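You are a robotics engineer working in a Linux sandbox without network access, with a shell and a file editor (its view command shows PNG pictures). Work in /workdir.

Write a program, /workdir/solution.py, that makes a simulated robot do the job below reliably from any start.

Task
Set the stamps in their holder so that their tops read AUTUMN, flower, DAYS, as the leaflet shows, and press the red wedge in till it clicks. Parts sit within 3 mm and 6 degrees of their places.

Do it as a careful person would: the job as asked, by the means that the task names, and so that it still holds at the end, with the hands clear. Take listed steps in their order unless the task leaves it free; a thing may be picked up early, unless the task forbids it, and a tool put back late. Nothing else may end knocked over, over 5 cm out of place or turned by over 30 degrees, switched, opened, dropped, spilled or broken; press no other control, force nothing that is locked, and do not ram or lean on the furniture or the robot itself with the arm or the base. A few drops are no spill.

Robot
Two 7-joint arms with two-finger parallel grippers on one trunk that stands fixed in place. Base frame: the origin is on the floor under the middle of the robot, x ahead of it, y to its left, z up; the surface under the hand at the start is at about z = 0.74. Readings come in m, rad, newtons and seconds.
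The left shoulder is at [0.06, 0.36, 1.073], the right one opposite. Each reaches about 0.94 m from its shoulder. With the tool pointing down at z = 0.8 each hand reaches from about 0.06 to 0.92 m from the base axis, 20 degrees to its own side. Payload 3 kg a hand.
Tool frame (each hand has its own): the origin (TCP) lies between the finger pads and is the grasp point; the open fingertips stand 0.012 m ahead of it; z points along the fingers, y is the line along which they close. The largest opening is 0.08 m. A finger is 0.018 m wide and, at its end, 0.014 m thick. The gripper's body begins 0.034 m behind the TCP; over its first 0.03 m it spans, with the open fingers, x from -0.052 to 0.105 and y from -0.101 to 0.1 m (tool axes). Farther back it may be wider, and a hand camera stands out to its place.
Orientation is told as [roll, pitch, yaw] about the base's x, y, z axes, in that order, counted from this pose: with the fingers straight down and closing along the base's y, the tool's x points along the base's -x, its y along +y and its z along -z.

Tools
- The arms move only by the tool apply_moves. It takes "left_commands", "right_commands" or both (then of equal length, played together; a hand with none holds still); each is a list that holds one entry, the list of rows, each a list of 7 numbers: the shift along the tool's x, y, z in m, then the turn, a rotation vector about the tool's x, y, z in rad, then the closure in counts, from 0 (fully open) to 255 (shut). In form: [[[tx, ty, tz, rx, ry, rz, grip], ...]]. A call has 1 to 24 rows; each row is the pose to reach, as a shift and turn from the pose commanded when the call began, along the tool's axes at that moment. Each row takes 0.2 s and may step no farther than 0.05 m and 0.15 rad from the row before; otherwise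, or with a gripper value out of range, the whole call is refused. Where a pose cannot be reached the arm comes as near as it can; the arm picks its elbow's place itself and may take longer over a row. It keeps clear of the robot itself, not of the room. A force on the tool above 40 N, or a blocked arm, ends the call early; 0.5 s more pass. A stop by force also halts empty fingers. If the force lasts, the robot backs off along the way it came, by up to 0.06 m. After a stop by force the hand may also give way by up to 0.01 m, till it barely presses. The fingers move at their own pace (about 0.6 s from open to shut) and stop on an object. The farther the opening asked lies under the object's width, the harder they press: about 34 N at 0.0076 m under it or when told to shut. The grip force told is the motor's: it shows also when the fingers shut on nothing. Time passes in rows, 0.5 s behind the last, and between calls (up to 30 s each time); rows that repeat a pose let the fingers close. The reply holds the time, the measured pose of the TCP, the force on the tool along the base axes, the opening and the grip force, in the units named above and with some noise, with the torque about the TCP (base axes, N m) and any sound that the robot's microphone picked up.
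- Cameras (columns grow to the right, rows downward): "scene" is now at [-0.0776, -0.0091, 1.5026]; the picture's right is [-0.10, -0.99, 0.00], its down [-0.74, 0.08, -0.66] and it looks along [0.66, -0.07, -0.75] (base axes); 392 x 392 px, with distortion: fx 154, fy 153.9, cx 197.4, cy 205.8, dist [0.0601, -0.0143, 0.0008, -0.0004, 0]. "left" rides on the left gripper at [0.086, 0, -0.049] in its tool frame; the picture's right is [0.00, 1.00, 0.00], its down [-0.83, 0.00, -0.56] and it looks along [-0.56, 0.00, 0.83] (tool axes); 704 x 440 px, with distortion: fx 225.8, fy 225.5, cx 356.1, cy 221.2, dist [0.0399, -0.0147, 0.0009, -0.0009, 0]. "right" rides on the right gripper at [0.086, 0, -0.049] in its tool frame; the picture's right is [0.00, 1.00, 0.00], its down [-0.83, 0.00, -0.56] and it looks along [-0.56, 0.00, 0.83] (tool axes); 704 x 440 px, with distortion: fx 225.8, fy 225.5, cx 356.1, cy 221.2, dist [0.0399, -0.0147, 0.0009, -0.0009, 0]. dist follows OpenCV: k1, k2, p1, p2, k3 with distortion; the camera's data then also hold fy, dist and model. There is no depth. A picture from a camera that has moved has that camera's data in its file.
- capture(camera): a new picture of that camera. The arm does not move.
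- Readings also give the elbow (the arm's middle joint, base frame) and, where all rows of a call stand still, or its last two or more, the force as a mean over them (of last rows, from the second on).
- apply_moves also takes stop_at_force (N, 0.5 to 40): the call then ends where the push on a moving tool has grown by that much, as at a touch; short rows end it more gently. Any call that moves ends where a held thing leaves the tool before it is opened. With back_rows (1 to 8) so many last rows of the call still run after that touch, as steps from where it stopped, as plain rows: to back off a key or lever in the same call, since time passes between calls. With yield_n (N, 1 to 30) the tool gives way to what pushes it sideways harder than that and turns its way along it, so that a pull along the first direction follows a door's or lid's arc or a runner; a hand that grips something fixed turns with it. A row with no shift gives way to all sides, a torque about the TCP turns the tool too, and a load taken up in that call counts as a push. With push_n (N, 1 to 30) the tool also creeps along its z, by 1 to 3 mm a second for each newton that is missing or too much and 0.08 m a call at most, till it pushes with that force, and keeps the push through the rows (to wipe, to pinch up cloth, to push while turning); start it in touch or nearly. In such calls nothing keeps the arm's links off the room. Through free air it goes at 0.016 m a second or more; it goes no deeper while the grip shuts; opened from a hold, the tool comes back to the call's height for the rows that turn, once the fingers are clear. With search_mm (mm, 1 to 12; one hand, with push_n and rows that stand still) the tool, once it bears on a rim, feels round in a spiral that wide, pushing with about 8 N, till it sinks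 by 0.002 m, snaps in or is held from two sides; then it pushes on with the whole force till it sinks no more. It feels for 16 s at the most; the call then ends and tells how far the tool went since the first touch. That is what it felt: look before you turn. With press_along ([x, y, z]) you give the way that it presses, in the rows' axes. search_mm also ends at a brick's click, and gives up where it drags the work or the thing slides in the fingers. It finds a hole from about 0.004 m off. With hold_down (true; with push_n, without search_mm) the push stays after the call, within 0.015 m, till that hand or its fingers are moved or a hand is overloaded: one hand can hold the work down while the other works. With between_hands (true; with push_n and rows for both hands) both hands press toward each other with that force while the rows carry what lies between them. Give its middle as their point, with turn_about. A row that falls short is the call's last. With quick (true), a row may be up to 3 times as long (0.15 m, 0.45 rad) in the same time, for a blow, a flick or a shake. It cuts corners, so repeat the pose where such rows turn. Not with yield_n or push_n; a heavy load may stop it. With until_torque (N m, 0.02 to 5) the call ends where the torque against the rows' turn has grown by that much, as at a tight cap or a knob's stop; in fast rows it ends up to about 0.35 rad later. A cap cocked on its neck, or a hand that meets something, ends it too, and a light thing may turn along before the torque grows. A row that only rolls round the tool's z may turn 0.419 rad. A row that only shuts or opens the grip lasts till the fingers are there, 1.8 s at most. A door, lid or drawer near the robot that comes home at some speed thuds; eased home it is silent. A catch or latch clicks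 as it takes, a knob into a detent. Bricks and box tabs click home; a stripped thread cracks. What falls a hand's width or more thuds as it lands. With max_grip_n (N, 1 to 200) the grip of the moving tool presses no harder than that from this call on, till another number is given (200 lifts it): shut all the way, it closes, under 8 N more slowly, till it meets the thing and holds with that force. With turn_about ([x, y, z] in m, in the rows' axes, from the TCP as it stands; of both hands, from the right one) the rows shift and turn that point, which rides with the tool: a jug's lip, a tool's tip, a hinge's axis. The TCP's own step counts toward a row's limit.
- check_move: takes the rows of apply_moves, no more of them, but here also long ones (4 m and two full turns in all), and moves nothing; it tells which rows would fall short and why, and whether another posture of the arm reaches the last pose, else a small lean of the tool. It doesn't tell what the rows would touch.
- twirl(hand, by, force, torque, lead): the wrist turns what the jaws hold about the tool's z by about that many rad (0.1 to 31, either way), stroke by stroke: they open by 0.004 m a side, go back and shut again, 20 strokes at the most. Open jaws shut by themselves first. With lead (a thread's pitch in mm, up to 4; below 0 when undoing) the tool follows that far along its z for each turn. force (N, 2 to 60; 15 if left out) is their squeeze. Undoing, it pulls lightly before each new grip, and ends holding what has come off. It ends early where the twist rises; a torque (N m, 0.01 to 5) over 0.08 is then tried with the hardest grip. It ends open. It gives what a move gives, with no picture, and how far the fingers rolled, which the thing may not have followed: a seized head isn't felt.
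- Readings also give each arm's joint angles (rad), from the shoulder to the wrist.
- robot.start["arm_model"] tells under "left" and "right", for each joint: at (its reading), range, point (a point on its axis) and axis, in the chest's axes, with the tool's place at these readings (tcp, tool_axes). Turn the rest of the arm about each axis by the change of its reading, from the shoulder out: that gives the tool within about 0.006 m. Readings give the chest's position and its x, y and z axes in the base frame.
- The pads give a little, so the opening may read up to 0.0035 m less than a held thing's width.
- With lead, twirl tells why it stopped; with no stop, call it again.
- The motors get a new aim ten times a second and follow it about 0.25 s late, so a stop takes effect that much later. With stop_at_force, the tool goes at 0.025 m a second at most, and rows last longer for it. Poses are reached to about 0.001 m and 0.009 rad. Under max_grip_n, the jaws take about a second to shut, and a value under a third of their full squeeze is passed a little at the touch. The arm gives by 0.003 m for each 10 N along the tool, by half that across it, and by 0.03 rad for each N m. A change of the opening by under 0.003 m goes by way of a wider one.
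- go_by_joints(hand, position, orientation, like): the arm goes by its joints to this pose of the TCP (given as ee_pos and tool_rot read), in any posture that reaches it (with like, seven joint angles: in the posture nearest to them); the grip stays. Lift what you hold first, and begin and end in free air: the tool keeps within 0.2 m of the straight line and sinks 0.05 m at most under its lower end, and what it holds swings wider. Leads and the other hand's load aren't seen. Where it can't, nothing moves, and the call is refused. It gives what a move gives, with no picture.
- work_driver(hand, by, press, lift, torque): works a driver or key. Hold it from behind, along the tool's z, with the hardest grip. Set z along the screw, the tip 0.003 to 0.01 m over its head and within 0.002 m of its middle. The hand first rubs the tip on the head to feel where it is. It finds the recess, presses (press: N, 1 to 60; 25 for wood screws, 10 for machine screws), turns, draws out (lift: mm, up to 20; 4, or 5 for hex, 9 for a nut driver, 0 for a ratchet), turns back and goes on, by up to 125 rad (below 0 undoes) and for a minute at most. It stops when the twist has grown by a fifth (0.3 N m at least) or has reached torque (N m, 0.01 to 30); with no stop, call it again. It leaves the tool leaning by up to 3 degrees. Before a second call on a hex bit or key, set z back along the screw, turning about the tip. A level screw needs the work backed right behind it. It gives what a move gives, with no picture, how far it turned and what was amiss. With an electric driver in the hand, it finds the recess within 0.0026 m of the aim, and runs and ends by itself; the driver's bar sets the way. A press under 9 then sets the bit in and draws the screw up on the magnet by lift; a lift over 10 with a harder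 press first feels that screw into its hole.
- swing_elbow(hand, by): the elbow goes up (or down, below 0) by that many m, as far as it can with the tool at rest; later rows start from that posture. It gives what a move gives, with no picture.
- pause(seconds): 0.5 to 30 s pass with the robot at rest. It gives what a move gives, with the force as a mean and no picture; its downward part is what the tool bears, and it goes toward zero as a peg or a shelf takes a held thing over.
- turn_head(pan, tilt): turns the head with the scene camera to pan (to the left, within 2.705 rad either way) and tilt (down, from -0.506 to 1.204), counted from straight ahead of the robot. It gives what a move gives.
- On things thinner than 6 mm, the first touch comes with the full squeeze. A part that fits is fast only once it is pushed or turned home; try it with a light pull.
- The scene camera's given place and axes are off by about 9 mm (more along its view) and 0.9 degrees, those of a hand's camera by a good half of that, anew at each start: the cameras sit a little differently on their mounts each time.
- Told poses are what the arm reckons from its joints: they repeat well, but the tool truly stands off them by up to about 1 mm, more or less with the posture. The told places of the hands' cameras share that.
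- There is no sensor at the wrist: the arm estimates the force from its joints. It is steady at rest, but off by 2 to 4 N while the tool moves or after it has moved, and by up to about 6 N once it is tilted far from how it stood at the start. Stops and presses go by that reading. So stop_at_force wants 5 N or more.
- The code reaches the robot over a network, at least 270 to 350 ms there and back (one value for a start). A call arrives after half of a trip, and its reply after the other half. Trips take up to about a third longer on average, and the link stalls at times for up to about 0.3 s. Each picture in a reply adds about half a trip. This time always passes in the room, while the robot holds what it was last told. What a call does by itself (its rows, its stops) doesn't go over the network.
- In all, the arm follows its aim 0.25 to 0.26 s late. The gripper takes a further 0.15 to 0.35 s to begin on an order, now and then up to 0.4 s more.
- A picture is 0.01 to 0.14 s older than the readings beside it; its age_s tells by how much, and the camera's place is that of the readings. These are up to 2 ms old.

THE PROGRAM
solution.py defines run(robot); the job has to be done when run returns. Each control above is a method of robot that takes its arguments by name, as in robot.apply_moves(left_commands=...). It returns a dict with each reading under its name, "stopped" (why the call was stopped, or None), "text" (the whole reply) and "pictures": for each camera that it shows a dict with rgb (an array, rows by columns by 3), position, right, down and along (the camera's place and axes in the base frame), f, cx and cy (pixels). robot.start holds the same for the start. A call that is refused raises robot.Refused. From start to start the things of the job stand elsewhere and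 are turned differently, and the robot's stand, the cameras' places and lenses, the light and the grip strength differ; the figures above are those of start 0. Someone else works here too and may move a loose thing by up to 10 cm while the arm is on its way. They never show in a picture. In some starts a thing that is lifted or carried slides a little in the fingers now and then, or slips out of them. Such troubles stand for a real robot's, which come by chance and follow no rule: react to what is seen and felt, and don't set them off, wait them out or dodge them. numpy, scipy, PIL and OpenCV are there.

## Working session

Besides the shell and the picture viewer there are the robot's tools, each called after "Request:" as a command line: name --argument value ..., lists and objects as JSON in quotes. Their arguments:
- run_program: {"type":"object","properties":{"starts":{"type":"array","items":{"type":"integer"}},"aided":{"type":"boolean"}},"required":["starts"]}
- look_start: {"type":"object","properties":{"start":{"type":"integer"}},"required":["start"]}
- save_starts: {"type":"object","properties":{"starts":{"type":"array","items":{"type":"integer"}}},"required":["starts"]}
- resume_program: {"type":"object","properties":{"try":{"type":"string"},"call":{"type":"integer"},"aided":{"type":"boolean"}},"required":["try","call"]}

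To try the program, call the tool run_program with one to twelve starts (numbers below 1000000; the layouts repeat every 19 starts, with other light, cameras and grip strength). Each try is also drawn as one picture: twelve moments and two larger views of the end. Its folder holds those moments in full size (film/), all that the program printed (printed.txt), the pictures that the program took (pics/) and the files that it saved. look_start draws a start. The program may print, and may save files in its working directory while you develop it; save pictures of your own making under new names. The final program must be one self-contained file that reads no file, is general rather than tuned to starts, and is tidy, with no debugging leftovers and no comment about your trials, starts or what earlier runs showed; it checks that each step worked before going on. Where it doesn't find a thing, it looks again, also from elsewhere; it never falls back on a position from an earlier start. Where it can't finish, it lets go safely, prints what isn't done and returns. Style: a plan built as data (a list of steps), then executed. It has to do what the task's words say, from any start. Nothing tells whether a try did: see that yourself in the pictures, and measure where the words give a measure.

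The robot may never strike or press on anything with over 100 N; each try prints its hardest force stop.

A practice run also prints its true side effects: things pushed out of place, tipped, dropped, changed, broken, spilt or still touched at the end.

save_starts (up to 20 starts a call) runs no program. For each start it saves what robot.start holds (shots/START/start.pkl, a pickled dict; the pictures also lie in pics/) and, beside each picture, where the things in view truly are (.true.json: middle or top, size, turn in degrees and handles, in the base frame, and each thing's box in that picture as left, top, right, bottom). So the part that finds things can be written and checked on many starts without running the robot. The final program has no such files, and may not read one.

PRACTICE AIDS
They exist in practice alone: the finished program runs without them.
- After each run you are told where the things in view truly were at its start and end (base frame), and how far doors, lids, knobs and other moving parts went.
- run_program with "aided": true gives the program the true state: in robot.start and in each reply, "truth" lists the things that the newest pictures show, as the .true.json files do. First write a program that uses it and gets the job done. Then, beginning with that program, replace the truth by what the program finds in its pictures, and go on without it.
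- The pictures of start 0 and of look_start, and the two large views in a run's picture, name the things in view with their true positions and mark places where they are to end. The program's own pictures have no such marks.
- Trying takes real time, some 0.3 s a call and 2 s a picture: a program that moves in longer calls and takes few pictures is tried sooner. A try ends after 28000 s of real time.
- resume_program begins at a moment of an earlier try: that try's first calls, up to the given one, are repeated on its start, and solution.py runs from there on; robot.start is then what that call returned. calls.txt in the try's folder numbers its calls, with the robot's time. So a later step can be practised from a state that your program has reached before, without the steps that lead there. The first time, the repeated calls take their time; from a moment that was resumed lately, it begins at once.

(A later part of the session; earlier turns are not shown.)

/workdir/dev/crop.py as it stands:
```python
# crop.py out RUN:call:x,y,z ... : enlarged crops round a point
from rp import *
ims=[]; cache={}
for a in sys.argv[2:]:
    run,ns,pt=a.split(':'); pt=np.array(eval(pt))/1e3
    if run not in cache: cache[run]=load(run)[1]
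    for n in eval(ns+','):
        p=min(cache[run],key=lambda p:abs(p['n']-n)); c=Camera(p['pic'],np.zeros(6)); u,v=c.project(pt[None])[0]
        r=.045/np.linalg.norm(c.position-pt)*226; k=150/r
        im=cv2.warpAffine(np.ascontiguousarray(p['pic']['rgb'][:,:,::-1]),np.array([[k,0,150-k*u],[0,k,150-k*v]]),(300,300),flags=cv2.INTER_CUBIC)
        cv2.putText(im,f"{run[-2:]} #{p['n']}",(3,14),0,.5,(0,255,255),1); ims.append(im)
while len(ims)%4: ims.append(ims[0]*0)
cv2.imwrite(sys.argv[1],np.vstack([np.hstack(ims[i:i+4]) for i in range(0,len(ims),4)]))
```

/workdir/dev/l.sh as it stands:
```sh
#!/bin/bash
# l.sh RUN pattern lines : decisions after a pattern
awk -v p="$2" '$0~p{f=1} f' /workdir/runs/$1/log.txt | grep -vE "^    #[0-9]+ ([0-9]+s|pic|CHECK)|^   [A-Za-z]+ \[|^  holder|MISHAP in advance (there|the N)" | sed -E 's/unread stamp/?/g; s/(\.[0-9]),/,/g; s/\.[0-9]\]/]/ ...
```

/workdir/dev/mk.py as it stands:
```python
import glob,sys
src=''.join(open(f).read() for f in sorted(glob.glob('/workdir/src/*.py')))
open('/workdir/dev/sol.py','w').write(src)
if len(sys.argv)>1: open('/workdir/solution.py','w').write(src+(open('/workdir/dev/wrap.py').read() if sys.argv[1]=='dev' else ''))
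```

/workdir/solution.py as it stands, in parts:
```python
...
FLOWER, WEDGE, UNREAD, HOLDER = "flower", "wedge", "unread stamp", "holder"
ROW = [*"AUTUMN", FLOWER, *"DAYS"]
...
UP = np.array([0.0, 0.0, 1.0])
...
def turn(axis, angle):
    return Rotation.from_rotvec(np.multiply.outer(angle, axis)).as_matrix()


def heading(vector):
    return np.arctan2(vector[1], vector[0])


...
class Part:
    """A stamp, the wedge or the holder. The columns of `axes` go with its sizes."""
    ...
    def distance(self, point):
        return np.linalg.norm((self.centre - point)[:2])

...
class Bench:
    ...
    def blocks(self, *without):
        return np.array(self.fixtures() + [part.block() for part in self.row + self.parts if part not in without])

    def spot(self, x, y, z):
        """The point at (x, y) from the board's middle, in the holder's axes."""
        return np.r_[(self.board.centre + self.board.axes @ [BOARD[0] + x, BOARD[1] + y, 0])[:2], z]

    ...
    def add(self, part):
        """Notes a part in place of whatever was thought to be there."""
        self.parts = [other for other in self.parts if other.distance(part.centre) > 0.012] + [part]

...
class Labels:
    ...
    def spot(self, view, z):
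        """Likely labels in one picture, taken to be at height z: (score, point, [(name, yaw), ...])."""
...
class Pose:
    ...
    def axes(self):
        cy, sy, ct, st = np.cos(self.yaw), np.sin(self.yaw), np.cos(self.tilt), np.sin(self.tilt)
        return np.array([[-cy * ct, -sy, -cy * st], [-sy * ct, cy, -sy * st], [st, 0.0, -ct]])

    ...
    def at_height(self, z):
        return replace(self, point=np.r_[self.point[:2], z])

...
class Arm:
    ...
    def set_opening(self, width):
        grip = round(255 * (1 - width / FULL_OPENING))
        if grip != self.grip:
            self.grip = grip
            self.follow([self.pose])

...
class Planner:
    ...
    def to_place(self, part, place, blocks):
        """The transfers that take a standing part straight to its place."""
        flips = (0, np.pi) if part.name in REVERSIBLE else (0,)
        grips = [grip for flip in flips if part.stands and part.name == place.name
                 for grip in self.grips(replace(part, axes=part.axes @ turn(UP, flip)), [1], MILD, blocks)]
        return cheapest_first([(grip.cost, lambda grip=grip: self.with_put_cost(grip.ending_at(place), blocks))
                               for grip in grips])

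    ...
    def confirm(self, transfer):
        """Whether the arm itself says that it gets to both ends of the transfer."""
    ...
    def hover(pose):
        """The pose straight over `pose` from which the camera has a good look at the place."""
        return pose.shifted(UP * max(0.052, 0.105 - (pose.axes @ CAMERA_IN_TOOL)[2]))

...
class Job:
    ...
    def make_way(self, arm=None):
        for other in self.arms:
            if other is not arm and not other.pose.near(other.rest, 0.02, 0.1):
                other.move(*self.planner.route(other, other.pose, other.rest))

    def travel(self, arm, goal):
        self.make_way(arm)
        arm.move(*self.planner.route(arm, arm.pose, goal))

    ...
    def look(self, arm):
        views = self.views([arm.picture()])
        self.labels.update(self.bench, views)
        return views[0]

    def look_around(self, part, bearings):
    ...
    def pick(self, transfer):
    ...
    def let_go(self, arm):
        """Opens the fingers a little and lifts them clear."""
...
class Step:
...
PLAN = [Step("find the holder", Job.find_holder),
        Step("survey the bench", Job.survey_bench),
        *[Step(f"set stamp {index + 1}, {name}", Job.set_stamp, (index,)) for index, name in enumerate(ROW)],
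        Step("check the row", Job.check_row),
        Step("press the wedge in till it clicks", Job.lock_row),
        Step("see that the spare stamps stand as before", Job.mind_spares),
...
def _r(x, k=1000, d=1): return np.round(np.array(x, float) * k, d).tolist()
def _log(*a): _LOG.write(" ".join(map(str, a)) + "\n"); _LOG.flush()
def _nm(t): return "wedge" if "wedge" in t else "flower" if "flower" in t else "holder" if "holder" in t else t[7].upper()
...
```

```bash
cd /workdir && python3 dev/crop.py /tmp/a.png 014_start89:290,295,302,316:708,60,790 014_start91:476,506,508,510:709,-31,790; sed -n '/#306 /,/#317 /p' runs/014_start89/log.txt | cut -c1-120
```

```text
    #306 556s l n1 p[707.5, 80.2, 844.3] r[-1.0, -0.0, -90.0] f[1.0, 0.0, 1.8] w21.6 q4,7=1.484,-0.716 
    #307 557s l n13 F p[707.2, 79.9, 833.2] r[0.0, -0.0, -90.0] f[1.3, 0.6, 2.7] w21.6 q4,7=1.491,-0.698 {'stopped': 'to
    #308 558s l n1 p[706.7, 80.1, 844.6] r[0.0, -0.0, -90.0] f[1.3, 1.3, 1.2] w21.6 q4,7=1.496,-0.702 
    #309 559s l n1 p[704.1, 79.9, 845.6] r[0.0, -0.0, -90.0] f[0.7, 0.6, 1.7] w21.4 q4,7=1.51,-0.705 
    #310 561s l n13 F p[704.1, 79.1, 833.0] r[0.0, -0.0, -90.0] f[1.3, 0.1, 2.3] w21.4 q4,7=1.503,-0.703 {'stopped': 'to
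    #311 562s l n1 p[704.2, 79.8, 844.2] r[0.0, -0.0, -90.0] f[0.3, 0.5, 0.2] w21.4 q4,7=1.508,-0.709 
  MISHAP in insert the N doesn't go into the slot
  MISHAP in advance the N doesn't go into the slot
    #312 564s l n2 p[714.4, 54.0, 851.8] r[-0.0, 0.0, -80.0] f[0.4, -1.2, 0.6] w21.4 q4,7=1.395,-0.548 
    #313 566s l n14 F p[714.4, 52.8, 808.2] r[-0.0, 0.0, -80.0] f[0.5, 1.7, 3.5] w21.4 q4,7=1.375,-0.545 {'stopped': 'to
    #314 568s l n1 p[714.3, 52.9, 808.3] r[0.0, 0.0, -80.0] f[0.1, 1.0, 1.8] w31.5 q4,7=1.384,-0.538 
    #315 569s l n2 p[713.8, 53.6, 856.0] r[0.0, 0.0, -80.0] f[0.7, 0.1, 0.8] w31.5 q4,7=1.407,-0.553 
    #316 pic 67 {'camera': 'left'}
ADVANCE 5 N t=569
  choose N [714.3, 58.3, 780.0] yaw -88 up 1 [true N err [1.3, -4.7, -7.0] yaw 93.0 tilt 3] -> SLOT left pick [714.3, 57
    #319 573s l n1 p[713.9, 53.6, 856.0] r[0.0, 0.0, -80.0] f[0.8, 0.2, 1.3] w36.6 q4,7=1.407,-0.553 
    #320 574s l n2 p[714.6, 57.2, 852.0] r[0.0, -0.0, -89.0] f[-0.3, -0.9, 1.6] w36.6 q4,7=1.414,-0.698 
    #321 pic 68 {'camera': 'left'}
  choose N [713.5, 57.7, 780.0] yaw -88 up 1 [true N err [0.5, -5.3, -7.0] yaw 93.0 tilt 3] -> SLOT left pick [713.5, 56
    #324 576s l n1 p[713.5, 57.4, 851.6] r[0.0, -0.0, -88.0] f[1.3, 0.2, 0.8] w36.6 q4,7=1.419,-0.693 
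    #325 580s l n12 F p[713.5, 56.7, 796.1] r[0.0, -0.0, -88.0] f[-0.3, -0.1, 2.3] w36.6 q4,7=1.389,-0.675 
    #326 581s l n1 p[713.0, 56.7, 796.0] r[0.0, -0.0, -88.0] f[0.1, 0.4, 1.2] w34.5 q4,7=1.391,-0.67 
  MISHAP in advance no grip on the N
    #327 583s l n1 p[713.5, 56.7, 796.1] r[0.0, -0.0, -88.0] f[0.2, 0.1, 0.9] w44.4 q4,7=1.389,-0.67 
    #328 584s l n2 p[713.3, 57.2, 852.5] r[0.0, -0.0, -88.0] f[1.7, 0.0, 1.2] w44.4 q4,7=1.419,-0.688 
    #329 pic 69 {'camera': 'left'}
ADVANCE 5 N t=584
  choose N [714.4, 57.9, 780.0] yaw -88 up 1 [true N err [1.4, -5.1, -7.0] yaw 93.0 tilt 3] -> SLOT left pick [714.4, 56
    #332 587s l n1 p[713.2, 56.9, 852.5] r[0.0, -0.0, -88.0] f[0.9, -0.6, 0.9] w36.3 q4,7=1.417,-0.688 
    #333 588s l n2 p[714.7, 56.5, 868.1] r[-0.0, -10.0, -88.0] f[0.2, -0.2, 0.5] w36.3 q4,7=1.491,-0.738 
    #334 pic 70 {'camera': 'left'}
  choose N [714.3, 57.2, 780.0] yaw -88 up 1 [true N err [1.3, -5.8, -7.0] yaw 93.0 tilt 3] -> SLOT left pick [714.3, 55
    #337 591s l n1 p[715.1, 55.6, 868.1] r[-0.0, -10.0, -88.0] f[0.6, -0.2, 1.3] w36.3 q4,7=1.489,-0.738 
    #338 595s l n15 F p[714.0, 55.3, 799.2] r[0.0, -10.0, -88.0] f[0.3, 0.3, 3.8] w36.3 q4,7=1.47,-0.733 {'stopped': 'to
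  MISHAP in advance no grip on the N
    #339 596s l n2 p[713.9, 55.5, 870.8] r[0.0, -10.0, -88.0] f[0.3, -0.5, 1.3] w36.3 q4,7=1.506,-0.745 
    #340 pic 71 {'camera': 'left'}
ADVANCE 5 N t=596
  choose N [714.3, 57.3, 780.0] yaw -88 up 1 [true N err [1.3, -5.7, -7.0] yaw 93.0 tilt 3] -> SLOT left pick [714.4, 54
    #343 599s l n3 p[715.2, 55.1, 848.0] r[-0.0, 10.0, -89.0] f[1.2, 0.5, 2.3] w36.3 q4,7=1.285,-0.681 
    #344 pic 72 {'camera': 'left'}
  choose N [714.3, 58.9, 780.0] yaw -88 up 1 [true N err [1.3, -4.1, -7.0] yaw 93.0 tilt 3] -> SLOT left pick [714.4, 56
    #347 602s l n1 p[715.0, 55.6, 847.8] r[-0.0, 10.0, -89.0] f[1.2, -1.2, 2.1] w36.3 q4,7=1.29,-0.681 
    #348 605s l n11 F p[714.8, 56.4, 799.3] r[-0.0, 10.0, -89.0] f[0.9, 0.5, 3.2] w36.6 q4,7=1.271,-0.663 {'stopped': 't
  MISHAP in advance no grip on the N
    #349 606s l n2 p[714.0, 56.1, 850.8] r[0.0, 10.0, -88.0] f[1.1, -0.2, -0.2] w36.3 q4,7=1.306,-0.665 
    #350 pic 73 {'camera': 'left'}
ADVANCE 5 N t=606
    #351 612s l n17 p[348.0, 498.5, 998.9] r[-0.0, -0.0, 0.0] f[1.8, -1.5, 1.6] w36.3 q4,7=2.845,-0.859 
  choose N [714.4, 59.3, 780.0] yaw -88 up 1 [true N err [0.4, -3.7, -7.0] yaw 93.0 tilt 3] -> SLOT right pick [714.4, 5
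    #354 614s r n1 p[350.1, -500.3, 1000.0] r[0.0, 0.0, 0.0] f[-0.1, -0.3, 0.7] w36.3 q4,7=2.836,-0.82 
    #355 620s r n19 p[715.4, 56.3, 852.3] r[0.0, 0.0, 92.0] f[-0.2, -0.1, 1.0] w36.3 q4,7=1.007,-0.759 
    #356 pic 74 {'camera': 'right'}
  lost N [714.4, 59.3, 780.0] yaw -88 up 1 [true N err [0.4, -3.7, -7.0] yaw 93.0 tilt 3]
ADVANCE 5 N t=620
  choose N [713.5, 70.7, 780.0] yaw 93 up 1 [true N err [-0.5, 7.7, -7.0] yaw 93.0 tilt 3] -> SLOT right pick [713.5, 69
    #359 622s r n1 p[713.5, 67.5, 852.0] r[0.0, 0.0, 93.0] f[1.8, -0.5, 1.2] w36.3 q4,7=0.969,-0.778 
    #360 pic 75 {'camera': 'right'}
  choose N [713.4, 70.2, 780.0] yaw 93 up 1 [true N err [-0.6, 7.2, -7.0] yaw 93.0 tilt 3] -> SLOT right pick [713.4, 69
    #363 625s r n1 p[712.6, 70.1, 851.2] r[0.0, 0.0, 93.0] f[1.3, -0.4, 1.5] w36.3 q4,7=0.965,-0.766 
    #364 628s r n12 F p[713.6, 70.2, 797.4] r[0.0, 0.0, 93.0] f[-0.4, -1.1, 5.4] w36.6 q4,7=0.916,-0.777 
    #365 630s r n1 p[713.8, 70.6, 798.3] r[0.0, 0.0, 92.0] f[-0.3, -0.9, 6.7] w21.4 q4,7=0.915,-0.775 
    #366 632s r n5 p[705.9, 84.7, 850.5] r[0.0, 0.0, 90.0] f[0.2, 0.1, 0.5] w21.4 q4,7=0.934,-0.707 
    #367 pic 76 {'camera': 'right'}
    #368 634s r n1 p[705.9, 79.3, 850.5] r[0.0, -0.0, 90.0] f[0.8, 1.6, 0.3] w21.4 q4,7=0.97,-0.703 
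    #369 636s r n14 F p[705.3, 79.1, 814.9] r[0.0, 0.0, 90.0] f[0.4, 0.9, 0.7] w21.4 q4,7=0.955,-0.705 {'stopped': 'touc
    #370 637s r n1 p[705.4, 78.8, 826.4] r[0.0, 0.0, 90.0] f[1.5, 0.2, 0.6] w21.4 q4,7=0.965,-0.705 
    #371 638s r n1 p[707.3, 79.3, 826.3] r[-0.0, -0.0, 90.0] f[0.3, 0.2, 0.4] w21.4 q4,7=0.956,-0.7 
    #372 640s r n9 F p[707.6, 80.0, 811.6] r[-0.0, 0.0, 90.0] f[0.8, -0.6, 0.7] w21.4 q4,7=0.935,-0.705 {'stopped': 'tou
    #373 641s r n1 p[707.1, 79.7, 823.1] r[0.0, -0.0, 90.0] f[1.5, -0.6, 0.5] w21.4 q4,7=0.939,-0.709 
    #374 642s r n1 p[704.2, 79.4, 823.4] r[0.0, -0.0, 90.0] f[-0.7, -0.1, 0.6] w21.4 q4,7=0.967,-0.7 
    #375 644s r n9 F p[703.4, 79.8, 814.7] r[0.0, -0.0, 90.0] f[0.3, 0.8, 2.2] w21.4 q4,7=0.965,-0.7 {'stopped': 'touch'
    #376 645s r n1 p[703.7, 79.2, 826.3] r[-0.0, 0.0, 90.0] f[1.1, -0.3, 0.8] w21.4 q4,7=0.986,-0.7 
  MISHAP in insert the N doesn't go into the slot
  MISHAP in advance the N doesn't go into the slot
    #377 646s r n3 p[713.4, 69.2, 851.7] r[-0.0, 0.0, 93.0] f[0.7, 0.6, -0.3] w21.4 q4,7=0.97,-0.771 
    #378 649s r n14 F p[714.0, 68.8, 809.9] r[-0.0, 0.0, 93.0] f[2.0, 0.1, 0.3] w21.4 q4,7=0.946,-0.775 {'stopped': 'tou
    #379 651s r n1 p[714.1, 68.9, 809.7] r[-0.0, 0.0, 93.0] f[1.9, 0.2, 0.3] w31.5 q4,7=0.946,-0.775 
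    #380 652s r n2 p[713.2, 69.3, 855.3] r[0.0, 0.0, 93.0] f[0.7, 0.1, 0.5] w31.5 q4,7=0.965,-0.782 
    #381 pic 77 {'camera': 'right'}
ADVANCE 5 N t=652
  choose N [713.2, 67.9, 780.0] yaw -87 up 1 [true N err [0.2, 6.9, -7.0] yaw 94.0 tilt 3] -> SLOT right pick [713.3, 65
    #384 655s r n1 p[713.6, 69.1, 856.0] r[0.0, 0.0, 93.0] f[1.0, -0.8, 0.7] w36.6 q4,7=0.963,-0.782 
    #385 656s r n2 p[713.2, 64.8, 867.2] r[-0.0, -10.0, 93.0] f[1.7, 0.3, 0.2] w36.6 q4,7=1.15,-0.812 
    #386 pic 78 {'camera': 'right'}
  choose N [713.1, 68.9, 780.0] yaw -88 up 1 [true N err [0.1, 7.9, -7.0] yaw 94.0 tilt 3] -> SLOT right pick [713.2, 66
    #389 659s r n1 p[714.1, 65.9, 867.6] r[-0.0, -10.0, 92.0] f[0.7, -1.4, 1.0] w36.6 q4,7=1.148,-0.791 
    #390 662s r n15 F p[712.9, 66.3, 795.9] r[-0.0, -10.0, 92.0] f[1.4, -0.4, 2.1] w36.6 q4,7=1.114,-0.801 
    #391 664s r n1 p[713.0, 66.1, 796.1] r[-0.0, -10.0, 92.0] f[1.2, -0.9, 2.2] w34.5 q4,7=1.114,-0.803 
  MISHAP in advance no grip on the N
    #392 665s r n1 p[713.0, 66.1, 796.1] r[-0.0, -10.0, 92.0] f[1.6, -0.9, 1.9] w44.4 q4,7=1.114,-0.803 
    #393 667s r n2 p[712.6, 65.8, 868.2] r[0.0, -10.0, 92.0] f[1.8, -0.1, 0.2] w44.4 q4,7=1.154,-0.789 
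    #394 pic 79 {'camera': 'right'}
ADVANCE 5 N t=667
  choose N [713.2, 69.1, 780.0] yaw -87 up 1 [true N err [0.2, 8.1, -7.0] yaw 93.0 tilt 3] -> SLOT right pick [713.2, 68
    #397 670s r n1 p[712.8, 65.8, 868.0] r[0.0, -10.0, 92.0] f[1.6, 0.2, 0.2] w36.3 q4,7=1.152,-0.789 
    #398 671s r n2 p[713.9, 68.7, 852.3] r[0.0, 0.0, 93.0] f[1.2, 0.4, 0.4] w36.3 q4,7=0.969,-0.78 
    #399 pic 80 {'camera': 'right'}
  choose N [712.7, 67.9, 780.0] yaw -88 up 1 [true N err [-0.3, 6.9, -7.0] yaw 93.0 tilt 3] -> SLOT right pick [712.7, 6
    #402 674s r n1 p[713.0, 67.3, 852.4] r[0.0, 0.0, 92.0] f[1.4, -0.1, 0.4] w36.3 q4,7=0.984,-0.768 
    #403 677s r n12 F p[712.5, 66.6, 795.8] r[0.0, 0.0, 92.0] f[0.9, 0.0, 0.0] w36.3 q4,7=0.953,-0.771 
    #404 679s r n1 p[712.2, 66.7, 795.8] r[0.0, 0.0, 92.0] f[-0.5, -0.3, -0.1] w34.5 q4,7=0.955,-0.775 
  MISHAP in advance no grip on the N
    #405 681s r n1 p[712.4, 66.6, 796.0] r[0.0, 0.0, 92.0] f[0.9, 0.2, 0.3] w44.4 q4,7=0.955,-0.775 
    #406 682s r n2 p[712.9, 67.0, 852.2] r[0.0, 0.0, 92.0] f[1.0, 0.3, 0.9] w44.4 q4,7=0.988,-0.778 
    #407 pic 81 {'camera': 'right'}
ADVANCE 5 N t=682
  choose N [712.3, 68.5, 780.0] yaw -88 up 1 [true N err [0.3, 7.5, -7.0] yaw 93.0 tilt 3] -> SLOT right pick [712.5, 64
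    #410 685s r n1 p[712.8, 67.0, 851.7] r[0.0, 0.0, 92.0] f[0.8, -0.1, 0.5] w36.3 q4,7=0.988,-0.778 
    #411 687s r n3 p[712.5, 64.5, 883.8] r[0.0, -20.0, 92.0] f[0.7, -0.9, 1.3] w36.3 q4,7=1.274,-0.845 
    #412 pic 82 {'camera': 'right'}
  choose N [712.3, 69.9, 780.0] yaw -89 up 1 [true N err [0.3, 8.9, -7.0] yaw 93.0 tilt 3] -> SLOT right pick [712.4, 65
    #415 689s r n1 p[713.0, 64.8, 883.9] r[0.0, -20.0, 91.0] f[1.3, -1.5, 1.6] w36.3 q4,7=1.274,-0.827 
    #416 694s r n18 F p[712.1, 66.0, 795.4] r[0.0, -20.0, 91.0] f[0.6, -1.4, 1.1] w36.3 q4,7=1.225,-0.857 
    #417 695s r n1 p[711.7, 65.8, 795.6] r[0.0, -20.0, 91.0] f[-1.7, -2.0, 1.6] w34.3 q4,7=1.227,-0.859 
  MISHAP in advance no grip on the N
    #418 697s r n1 p[712.4, 65.0, 795.7] r[0.0, -20.0, 91.0] f[0.0, -0.4, 1.4] w44.4 q4,7=1.232,-0.852 
    #419 698s r n3 p[712.1, 64.6, 883.7] r[-0.0, -20.0, 91.0] f[0.9, -1.6, 0.0] w44.4 q4,7=1.286,-0.822 
    #420 pic 83 {'camera': 'right'}
ADVANCE 5 N t=698
  choose N [712.3, 70.0, 780.0] yaw -89 up 1 [true N err [0.3, 8.0, -7.0] yaw 93.0 tilt 3] -> SLOT right pick [712.4, 67
    #423 701s r n1 p[712.2, 65.3, 884.4] r[0.0, -20.0, 91.0] f[0.7, -1.4, 0.2] w36.3 q4,7=1.283,-0.824 
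    #424 703s r n2 p[713.0, 66.4, 868.0] r[0.0, -10.0, 91.0] f[1.7, -0.3, 1.9] w36.3 q4,7=1.155,-0.777 
    #425 pic 84 {'camera': 'right'}
  choose N [712.4, 69.3, 780.0] yaw -88 up 1 [true N err [0.4, 7.3, -7.0] yaw 93.0 tilt 3] -> SLOT right pick [712.5, 66
    #428 706s r n1 p[712.4, 67.2, 868.1] r[0.0, -10.0, 92.0] f[2.1, -0.6, 2.0] w36.3 q4,7=1.152,-0.796 
    #429 709s r n15 F p[712.5, 66.2, 795.9] r[0.0, -10.0, 92.0] f[1.0, 0.0, 1.1] w36.3 q4,7=1.115,-0.808 
    #430 711s r n1 p[712.3, 66.2, 796.0] r[0.0, -10.0, 92.0] f[0.3, -0.3, 0.7] w34.3 q4,7=1.117,-0.81 
  MISHAP in advance no grip on the N
    #431 712s r n1 p[712.3, 66.1, 796.1] r[0.0, -10.0, 92.0] f[1.2, 0.2, 0.7] w44.4 q4,7=1.117,-0.81 
    #432 714s r n2 p[711.9, 66.1, 866.6] r[0.0, -10.0, 92.0] f[0.3, -0.7, -1.0] w44.4 q4,7=1.159,-0.792 
    #433 pic 85 {'camera': 'right'}
ADVANCE 5 N t=714
    #434 719s r n20 p[350.5, -499.7, 1000.3] r[-0.0, -0.0, 0.0] f[1.8, 0.1, 1.5] w44.4 q4,7=2.836,-0.862 
  choose N [712.5, 69.2, 780.0] yaw -88 up 1 [true N err [0.5, 7.2, -7.0] yaw 93.0 tilt 3] -> SLOT left pick [712.5, 68.
    #437 725s l n17 p[710.9, 67.6, 851.2] r[-0.0, 0.0, -88.0] f[-0.6, 0.2, 1.4] w36.3 q4,7=1.456,-0.717 
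    #438 pic 86 {'camera': 'left'}
  lost N [712.5, 69.2, 780.0] yaw -88 up 1 [true N err [0.5, 7.2, -7.0] yaw 93.0 tilt 3]
ADVANCE 5 N t=725
    #439 729s l n1 p[710.9, 67.6, 851.2] r[-0.0, 0.0, -88.0] f[-0.3, -0.1, 1.2] w79.6 q4,7=1.456,-0.717 
    #440 732s l n12 p[512.5, 378.7, 912.8] r[-1.0, 20.0, -0.0] f[1.5, 0.2, 2.1] w79.6 q4,7=2.283,0.091 
    #441 pic 87 {'camera': 'left'}
    #442 734s l n5 p[689.7, 379.7, 921.1] r[0.0, 6.0, 0.0] f[1.0, 0.8, 0.7] w79.6 q4,7=1.778,0.23 
    #443 pic 88 {'camera': 'left'}
    #444 737s l n7 p[685.6, 150.0, 920.5] r[0.0, 0.0, 0.0] f[0.6, 1.4, 0.8] w79.6 q4,7=1.737,0.635 
    #445 pic 89 {'camera': 'left'}
    #446 740s l n5 p[512.6, 159.4, 890.2] r[-0.0, 34.0, -0.0] f[2.0, -0.2, 3.0] w79.6 q4,7=1.958,0.546 
    #447 pic 90 {'camera': 'left'}
    #448 744s l n13 p[610.0, 213.6, 860.6] r[0.0, -0.0, -90.0] f[0.4, 0.3, 1.2] w79.6 q4,7=2.098,-0.785 
    #449 pic 91 {'camera': 'left'}
    #450 747s l n11 p[575.5, 223.3, 870.5] r[0.0, -0.0, -169.0] f[2.0, -0.5, 0.9] w79.6 q4,7=2.204,-2.037 
    #451 pic 92 {'camera': 'left'}
    #452 749s r n1 p[350.4, -499.7, 1000.1] r[-0.0, -0.0, 0.0] f[0.8, 0.5, 1.0] w80.0 q4,7=2.836,-0.859 
    #453 754s l n20 p[377.9, 463.1, 983.0] r[0.0, -0.0, -22.0] f[0.3, -0.7, 0.1] w79.6 q4,7=2.803,-0.115 
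    #454 756s l n3 p[349.5, 499.0, 999.9] r[0.0, 0.0, 0.0] f[0.7, -0.7, 1.8] w79.6 q4,7=2.798,0.225 
    #455 758s r n10 p[514.1, -219.5, 914.8] r[-0.0, 20.0, -0.0] f[1.6, -1.5, 1.3] w80.0 q4,7=2.18,-0.131 
    #456 pic 93 {'camera': 'right'}
    #457 761s r n5 p[690.0, -219.6, 922.2] r[-0.0, 6.0, 0.0] f[0.0, 0.2, 0.3] w80.0 q4,7=1.688,-0.204 
    #458 pic 94 {'camera': 'right'}
    #459 764s r n7 p[685.9, 9.3, 921.6] r[0.0, -0.0, -0.0] f[1.1, -0.4, 1.2] w80.0 q4,7=1.372,0.169 
    #460 pic 95 {'camera': 'right'}
    #461 766s r n5 p[513.5, -0.8, 891.9] r[0.0, 34.0, 0.0] f[0.9, -0.5, 1.4] w80.0 q4,7=1.607,0.166 
    #462 pic 96 {'camera': 'right'}
    #463 770s r n13 p[610.1, -53.9, 861.5] r[-0.0, 0.0, 90.0] f[0.8, 0.6, 0.6] w80.0 q4,7=1.888,-1.398 
    #464 pic 97 {'camera': 'right'}
    #465 773s r n11 p[575.4, -64.3, 870.7] r[0.0, -0.0, 169.0] f[1.9, -0.4, 1.3] w80.0 q4,7=2.035,-2.744 
    #466 pic 98 {'camera': 'right'}
STOCK holder [705.7, 79.7, 768.5] yaw -90 up 1 [true holder err [-6.3, 4.7, -5.5] yaw -87.0 tilt 3]
   R [639.8, -69.1, 776.0] yaw -81 up 1 [true R err [-0.2, 0.9, 0.0] yaw -81.0 tilt 0]
   flower [643.0, -22.3, 776.0] yaw 81 up 1 [true flower err [0.0, 0.7, 0.0] yaw -99.0 tilt 0]
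   D [699.8, 316.8, 776.0] yaw -148 up 1 [true A err [-7.2, 143.8, -5.0] yaw -87.0 tilt 3]
   Y [540.2, -220.4, 776.0] yaw -93 up 1 [true Y err [0.2, 0.6, 0.0] yaw -93.0 tilt 0]
   E [585.9, 339.5, 776.0] yaw -98 up 1 [true O err [55.9, 110.5, 0.0] yaw -116.0 tilt 0]
   O [530.9, 228.4, 776.0] yaw 64 up 1 [true O err [0.9, -0.6, 0.0] yaw -116.0 tilt 0]
   S [508.0, 40.0, 776.0] yaw -140 up 1 [true S err [-0.0, 0.0, 0.0] yaw -141.0 tilt 0]
   A [468.9, 158.7, 776.0] yaw 0 up 1 [true A err [0.9, -0.3, 0.0] yaw 0.0 tilt 0]
   wedge [622.6, 35.4, 776.0] yaw 27 up 1 [true wedge err [0.6, 0.4, 0.0] yaw 29.0 tilt 0]
   unread stamp [714.4, 60.8, 782.9] yaw -90 up 1 [true N err [2.4, -1.2, -4.1] yaw 93.0 tilt 3]
   unread stamp [688.6, -39.2, 769.0] yaw 179 up 0 [true flower err [45.6, -16.2, -7.0] yaw -99.0 tilt 0]
    #467 809s r n20 p[379.1, -442.8, 982.1] r[0.0, -0.0, 22.0] f[0.7, -0.3, 1.5] w80.0 q4,7=2.817,-0.068 
    #468 810s r n3 p[349.5, -500.6, 999.4] r[0.0, 0.0, 0.0] f[-0.3, 0.2, 1.5] w80.0 q4,7=2.791,0.222 
    #469 815s l n17 p[699.8, 62.2, 829.2] r[0.0, 0.0, 0.0] f[1.9, -0.2, 1.7] w79.6 q4,7=1.496,0.836 
    #470 pic 99 {'camera': 'left'}
    #471 820s l n12 p[714.2, 75.6, 829.6] r[0.0, 0.0, -90.0] f[0.0, 0.6, 1.3] w79.6 q4,7=1.438,-0.696 
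    #472 pic 100 {'camera': 'left'}
    #473 824s l n12 p[729.2, 60.7, 829.6] r[-0.0, 0.0, 180.0] f[-0.7, 0.0, 0.7] w79.6 q4,7=1.311,-2.26 
    #474 pic 101 {'camera': 'left'}
  inspected unread stamp -> unread stamp [719.6, 62.2, 777.4] yaw -176 up 1 [true N err [7.6, 0.2, -9.6] yaw 93.0 tilt 3
    #475 833s l n20 p[412.4, 425.6, 970.9] r[0.0, -0.0, -30.0] f[1.3, -0.6, -0.1] w79.6 q4,7=2.744,-0.11 
    #476 835s l n4 p[348.4, 499.3, 999.9] r[-0.0, -0.0, 0.0] f[1.4, 0.1, 0.9] w79.6 q4,7=2.796,0.241 
  MISHAP in choose there is no safe way to move the unread stamp
  MISHAP in advance there is no safe way to move the unread stamp
ADVANCE 5 N t=835
    #477 840s r n17 p[673.0, -38.0, 830.8] r[0.0, 0.0, -1.0] f[0.4, 0.2, 1.1] w80.0 q4,7=1.569,0.904 
    #478 pic 102 {'camera': 'right'}
    #479 844s r n12 p[688.9, -54.1, 829.9] r[0.0, 0.0, 89.0] f[0.0, 1.3, 0.9] w80.0 q4,7=1.513,-0.621 
    #480 pic 103 {'camera': 'right'}
    #481 847s r n12 p[703.5, -39.5, 830.4] r[0.0, 0.0, 179.0] f[-0.6, 0.1, 0.9] w80.0 q4,7=1.395,-2.162 
    #482 pic 104 {'camera': 'right'}
  inspected unread stamp -> None
    #483 856s r n20 p[408.7, -423.0, 971.3] r[0.0, -0.0, 30.0] f[0.3, 0.5, 1.3] w80.0 q4,7=2.754,-0.093 
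    #484 858s r n4 p[349.5, -500.4, 999.0] r[0.0, 0.0, -0.0] f[0.5, 0.4, 1.5] w80.0 q4,7=2.793,0.23 
END real 1019 cpu 147
```

View /tmp/a.png

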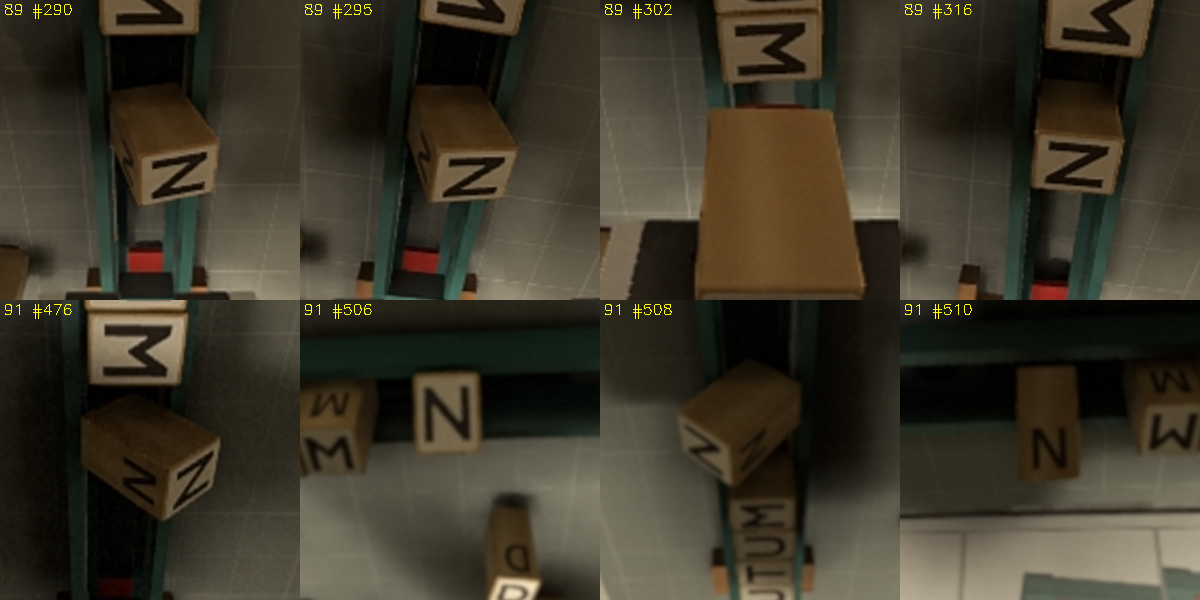

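```bash
cd /workdir && dev/l.sh 014_start77 "FORCED DROP spare" 16 150 | awk '!/^A /' | cut -c1-150; echo; dev/l.sh 014_start91 "FORCED DROP spare" 50 | awk '/FORCED DROP slot/{exit} !/^A |seated|SLOT/' | sed -E 's/choose .* -> spot/choose spot/' | cut -c1-130; echo;  grep -h "out of reach" runs/014_start87/log.txt runs/014_start77/log.txt | cut -c1-220 | head -5
```

```text
  FORCED DROP spare U [581, 121, 776]
  MISHAP in advance forced drop spare
  choose U [533, -250, 776] yaw 27 up 1 [true U err [0, 1, 0] yaw 26.0 tilt 0] -> SLOT left pick [533, -250, 792] 27/0 put [755, 58, 796] -90/0 w0.022
  choose U [533, -251, 776] yaw 26 up 1 [true U err [0, 0, 0] yaw 26.0 tilt 0] -> SLOT left pick [534, -251, 792] 26/0 put [755, 58, 796] -90/0 w0.022
  seated 1: U [756, 59, 780] yaw -90 up 1 [true U err [0, -0, 0] yaw -90.0 tilt 0]
  choose T [794, -299, 776] yaw 117 up 1 [true T err [0, -0, 0] yaw 117.0 tilt 0] -> spot right pick [794, -299, 792] 27/0 put [539, 69, 792] 150/0 w0
  choose T [793, -298, 776] yaw 117 up 1 [true T err [-0, 0, 0] yaw 117.0 tilt 0] -> spot right pick [793, -298, 792] 27/0 put [539, 69, 792] 150/0 w0
  choose T [539, 71, 776] yaw -120 up 1 [true T err [-0, 1, 0] yaw -120.0 tilt 0] -> SLOT left pick [539, 70, 792] -120/0 put [756, 40, 796] -90/0 w0.
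  choose T [540, 70, 776] yaw -120 up 1 [true T err [0, 0, 0] yaw -120.0 tilt 0] -> SLOT left pick [540, 69, 792] -120/0 put [756, 40, 796] -90/0 w0.0
  MISHAP in advance no grip on the T
  choose T [540, 70, 776] yaw -120 up 1 [true T err [0, -0, 0] yaw -120.0 tilt 0] -> SLOT left pick [539, 68, 792] -120/-10 put [756, 40, 796] -90/-10
  choose T [540, 69, 776] yaw -120 up 1 [true T err [0, -0, 0] yaw -120.0 tilt 0] -> SLOT left pick [539, 68, 792] -120/-10 put [756, 40, 796] -90/-10

  FORCED DROP spare U [574, 239, 776]
  MISHAP in advance forced drop spare
  choose spot right pick [522, -252, 792] 3/0 put [488, -170, 792] 120/0 w0.018 c 0.6
  choose spot right pick [521, -251, 792] 3/0 put [488, -200, 792] 90/0 w0.018 c 0.3
  lost T [441, -29, 758] yaw -27 up 1 [true T err [-1, -0, 0] yaw -27.0 tilt 0]
STOCK holder [704, -20, 768] yaw -90 up 1 [true holder err [-0, -1, 0] yaw -90.0 tilt 0]
   ? [513, 233, 767] yaw 96 up 0 [true U err [-1, 0, 0] yaw 95.0 tilt 90]
  lost T [441, -29, 758] yaw -27 up 1 [true T err [-1, -0, 0] yaw -27.0 tilt 0]
STOCK holder [704, -20, 768] yaw -90 up 1 [true holder err [-0, -1, 0] yaw -90.0 tilt 0]
   ? [513, 233, 767] yaw 96 up 0 [true U err [-0, 0, 0] yaw 95.0 tilt 90]
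   ? [692, -152, 777] yaw 4 up 0 [true R err [52, 18, 1] yaw -81.0 tilt 0]
  lost T [441, -29, 758] yaw -27 up 1 [true T err [-1, -0, 0] yaw -27.0 tilt 0]
  inspected ? -> ? [693, -166, 789] yaw 2 up 1 [true R err [53, 3, 13] yaw -81.0 tilt 0]
  choose spot right pick [694, -173, 798] 92/0 put [488, -170, 788] 120/35 w0.018 c 0.7
  choose spot right pick [694, -173, 798] 92/0 put [488, -170, 788] 120/35 w0.018 c 0.6
  MISHAP in advance no grip on the ?
  inspected ? -> None
STOCK holder [704, -20, 768] yaw -90 up 1 [true holder err [-0, -1, 0] yaw -90.0 tilt 0]
   ? [513, 233, 767] yaw 96 up 0 [true U err [-1, 0, 0] yaw 95.0 tilt 90]
  inspected ? -> ? [514, 232, 767] yaw 94 up 0 [true U err [0, -0, 0] yaw 95.0 tilt 90]
  choose spot right pick [514, 232, 773] 184/0 put [488, -170, 773] 30/0 w0.036 c 4.0
  choose spot right pick [514, 232, 773] 184/0 put [488, -170, 773] 30/0 w0.036 c 4.0
  inspected ? -> ? [488, -171, 767] yaw -61 up 0 [true U err [-0, -1, 0] yaw -61.0 tilt 90]
  choose spot right pick [495, -182, 775] 119/-30 put [479, 223, 789] 150/60 w0.022 c 2.2
  choose spot right pick [495, -182, 775] 119/-30 put [479, 223, 789] 150/60 w0.022 c 2.2
  FORCED DROP edge U [459, 10, 0]
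  MISHAP in advance forced drop edge

    #483 894s r n7 p[734.4, -47.8, 921.9] r[0.0, 1.0, -0.0] f[0.6, -0.7, 0.2] w79.9 q4,7=1.189,0.909 {'right hand out of reach, approached as far as the arm can': 'row 6 (row 6: joint 1 at its end (1 is at the shoulder);
    #484 895s r n1 p[734.2, -49.0, 934.0] r[0.0, 1.0, -0.0] f[0.6, -1.1, -0.2] w79.9 q4,7=1.182,0.904 {'right hand out of reach, approached as far as the arm can': 'row 1 (row 1: joint 1 at its end (1 is at the shoulder)
    #485 896s r n1 p[734.5, -50.4, 946.6] r[0.0, 1.0, -0.0] f[1.3, 0.2, 0.6] w79.9 q4,7=1.175,0.901 {'right hand out of reach, approached as far as the arm can': 'row 1 (row 1: joint 1 at its end (1 is at the shoulder); 
    #486 897s r n1 p[735.5, -51.8, 958.1] r[0.0, 1.0, -1.0] f[0.0, -0.1, 1.2] w79.9 q4,7=1.175,0.908 {'right hand out of reach, approached as far as the arm can': 'row 1 (row 1: joint 1 at its end (1 is at the shoulder);
    #487 898s r n1 p[735.1, -53.4, 968.3] r[0.0, 1.0, -1.0] f[0.7, -1.2, 0.5] w79.9 q4,7=1.169,0.904 {'right hand out of reach, approached as far as the arm can': 'row 1 (row 1: joint 1 at its end (1 is at the shoulder);
```

```bash
cd /workdir && cat > dev/collect.py <<'E'


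# ---- practice harness: collects pictures of dropped parts
_rng = np.random.default_rng(int(_tm.time() * 1000) % 100000)
def _collect(self):
    b = self.bench; j = lambda s: _rng.uniform(-s, s)
    goals = [b.place(k).centre + b.holder.axes @ [j(.004), j(.011), 0] for k in (2, 4.6 // 1 + 1, 8, 11) for k in [int(k)]]
    goals += [s.centre + [j(.012), j(.012), 0] for s in b.spares] + [b.spot(x + j(.02), -.165 + j(.006), 0) for x in (-.1, .1)]
    for p in goals:
        for part in sorted([q for q in b.parts if q.name in ROW + [WEDGE] and q.stands and abs(q.centre[0] - b.holder.centre[0]) > .03], key=lambda q: q.distance(p) + j(.15)):
            place = Part(part.name, np.r_[p[:2], .83], b.holder.axes @ turn(UP, j(.15)))
            t = next(self.planner.to_place(part, place, b.blocks(part)), None)
            if t and t.cost < 6 and part.distance(p) > .05:
                try:
                    self.make_way(t.arm)
                    if not self.planner.confirm(replace(t, put=t.put.at_height(.8))): continue
                    t.arm.set_opening(t.opening); self.travel(t.arm, self.planner.hover(t.pick)); self.look(t.arm)
                    t = next(self.planner.to_place(part, place, b.blocks(part))); self.pick(t)
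                    self.travel(t.arm, t.put.at_height(.853))
                except Mishap as e: _log("  slipped", e); self.let_go(t.arm); break
                t.arm.set_opening(0.04); t.arm.load = np.zeros((0, 3))
                T = self.robot.capture(camera="scene")["truth"] + self.robot.capture(camera=t.arm.name)["truth"]
                T = [x for x in T if x["name"].startswith(("letter", "flower", "locking")) and _nm(x["name"]) == part.name]
                if T:
                    x = min(T, key=lambda x: np.linalg.norm(x["centre"] - p)); c = np.array(x["centre"])
                    _log("DROP", part.name, _r(p), "->", _r(c), x["yaw"], x["tilt"])
                    if not (x["tilt"] in (0, 90) and abs(c[0] - b.holder.centre[0]) > .03):
                        try: self.look_around(Part(UNREAD, c, np.eye(3)), np.arange(4) * np.pi / 2 + heading(b.holder.axes[:, 0]))
                        except Mishap: pass
                    b.add(Part(UNREAD, c, turn([0, 1, 0], np.pi / 2))); _log("SEEN")
                break
PLAN[4:-1] = [Step("collect", _collect)]
E
python3 dev/mk.py dev; cat dev/collect.py >> solution.py
```

```text
(no output)
```

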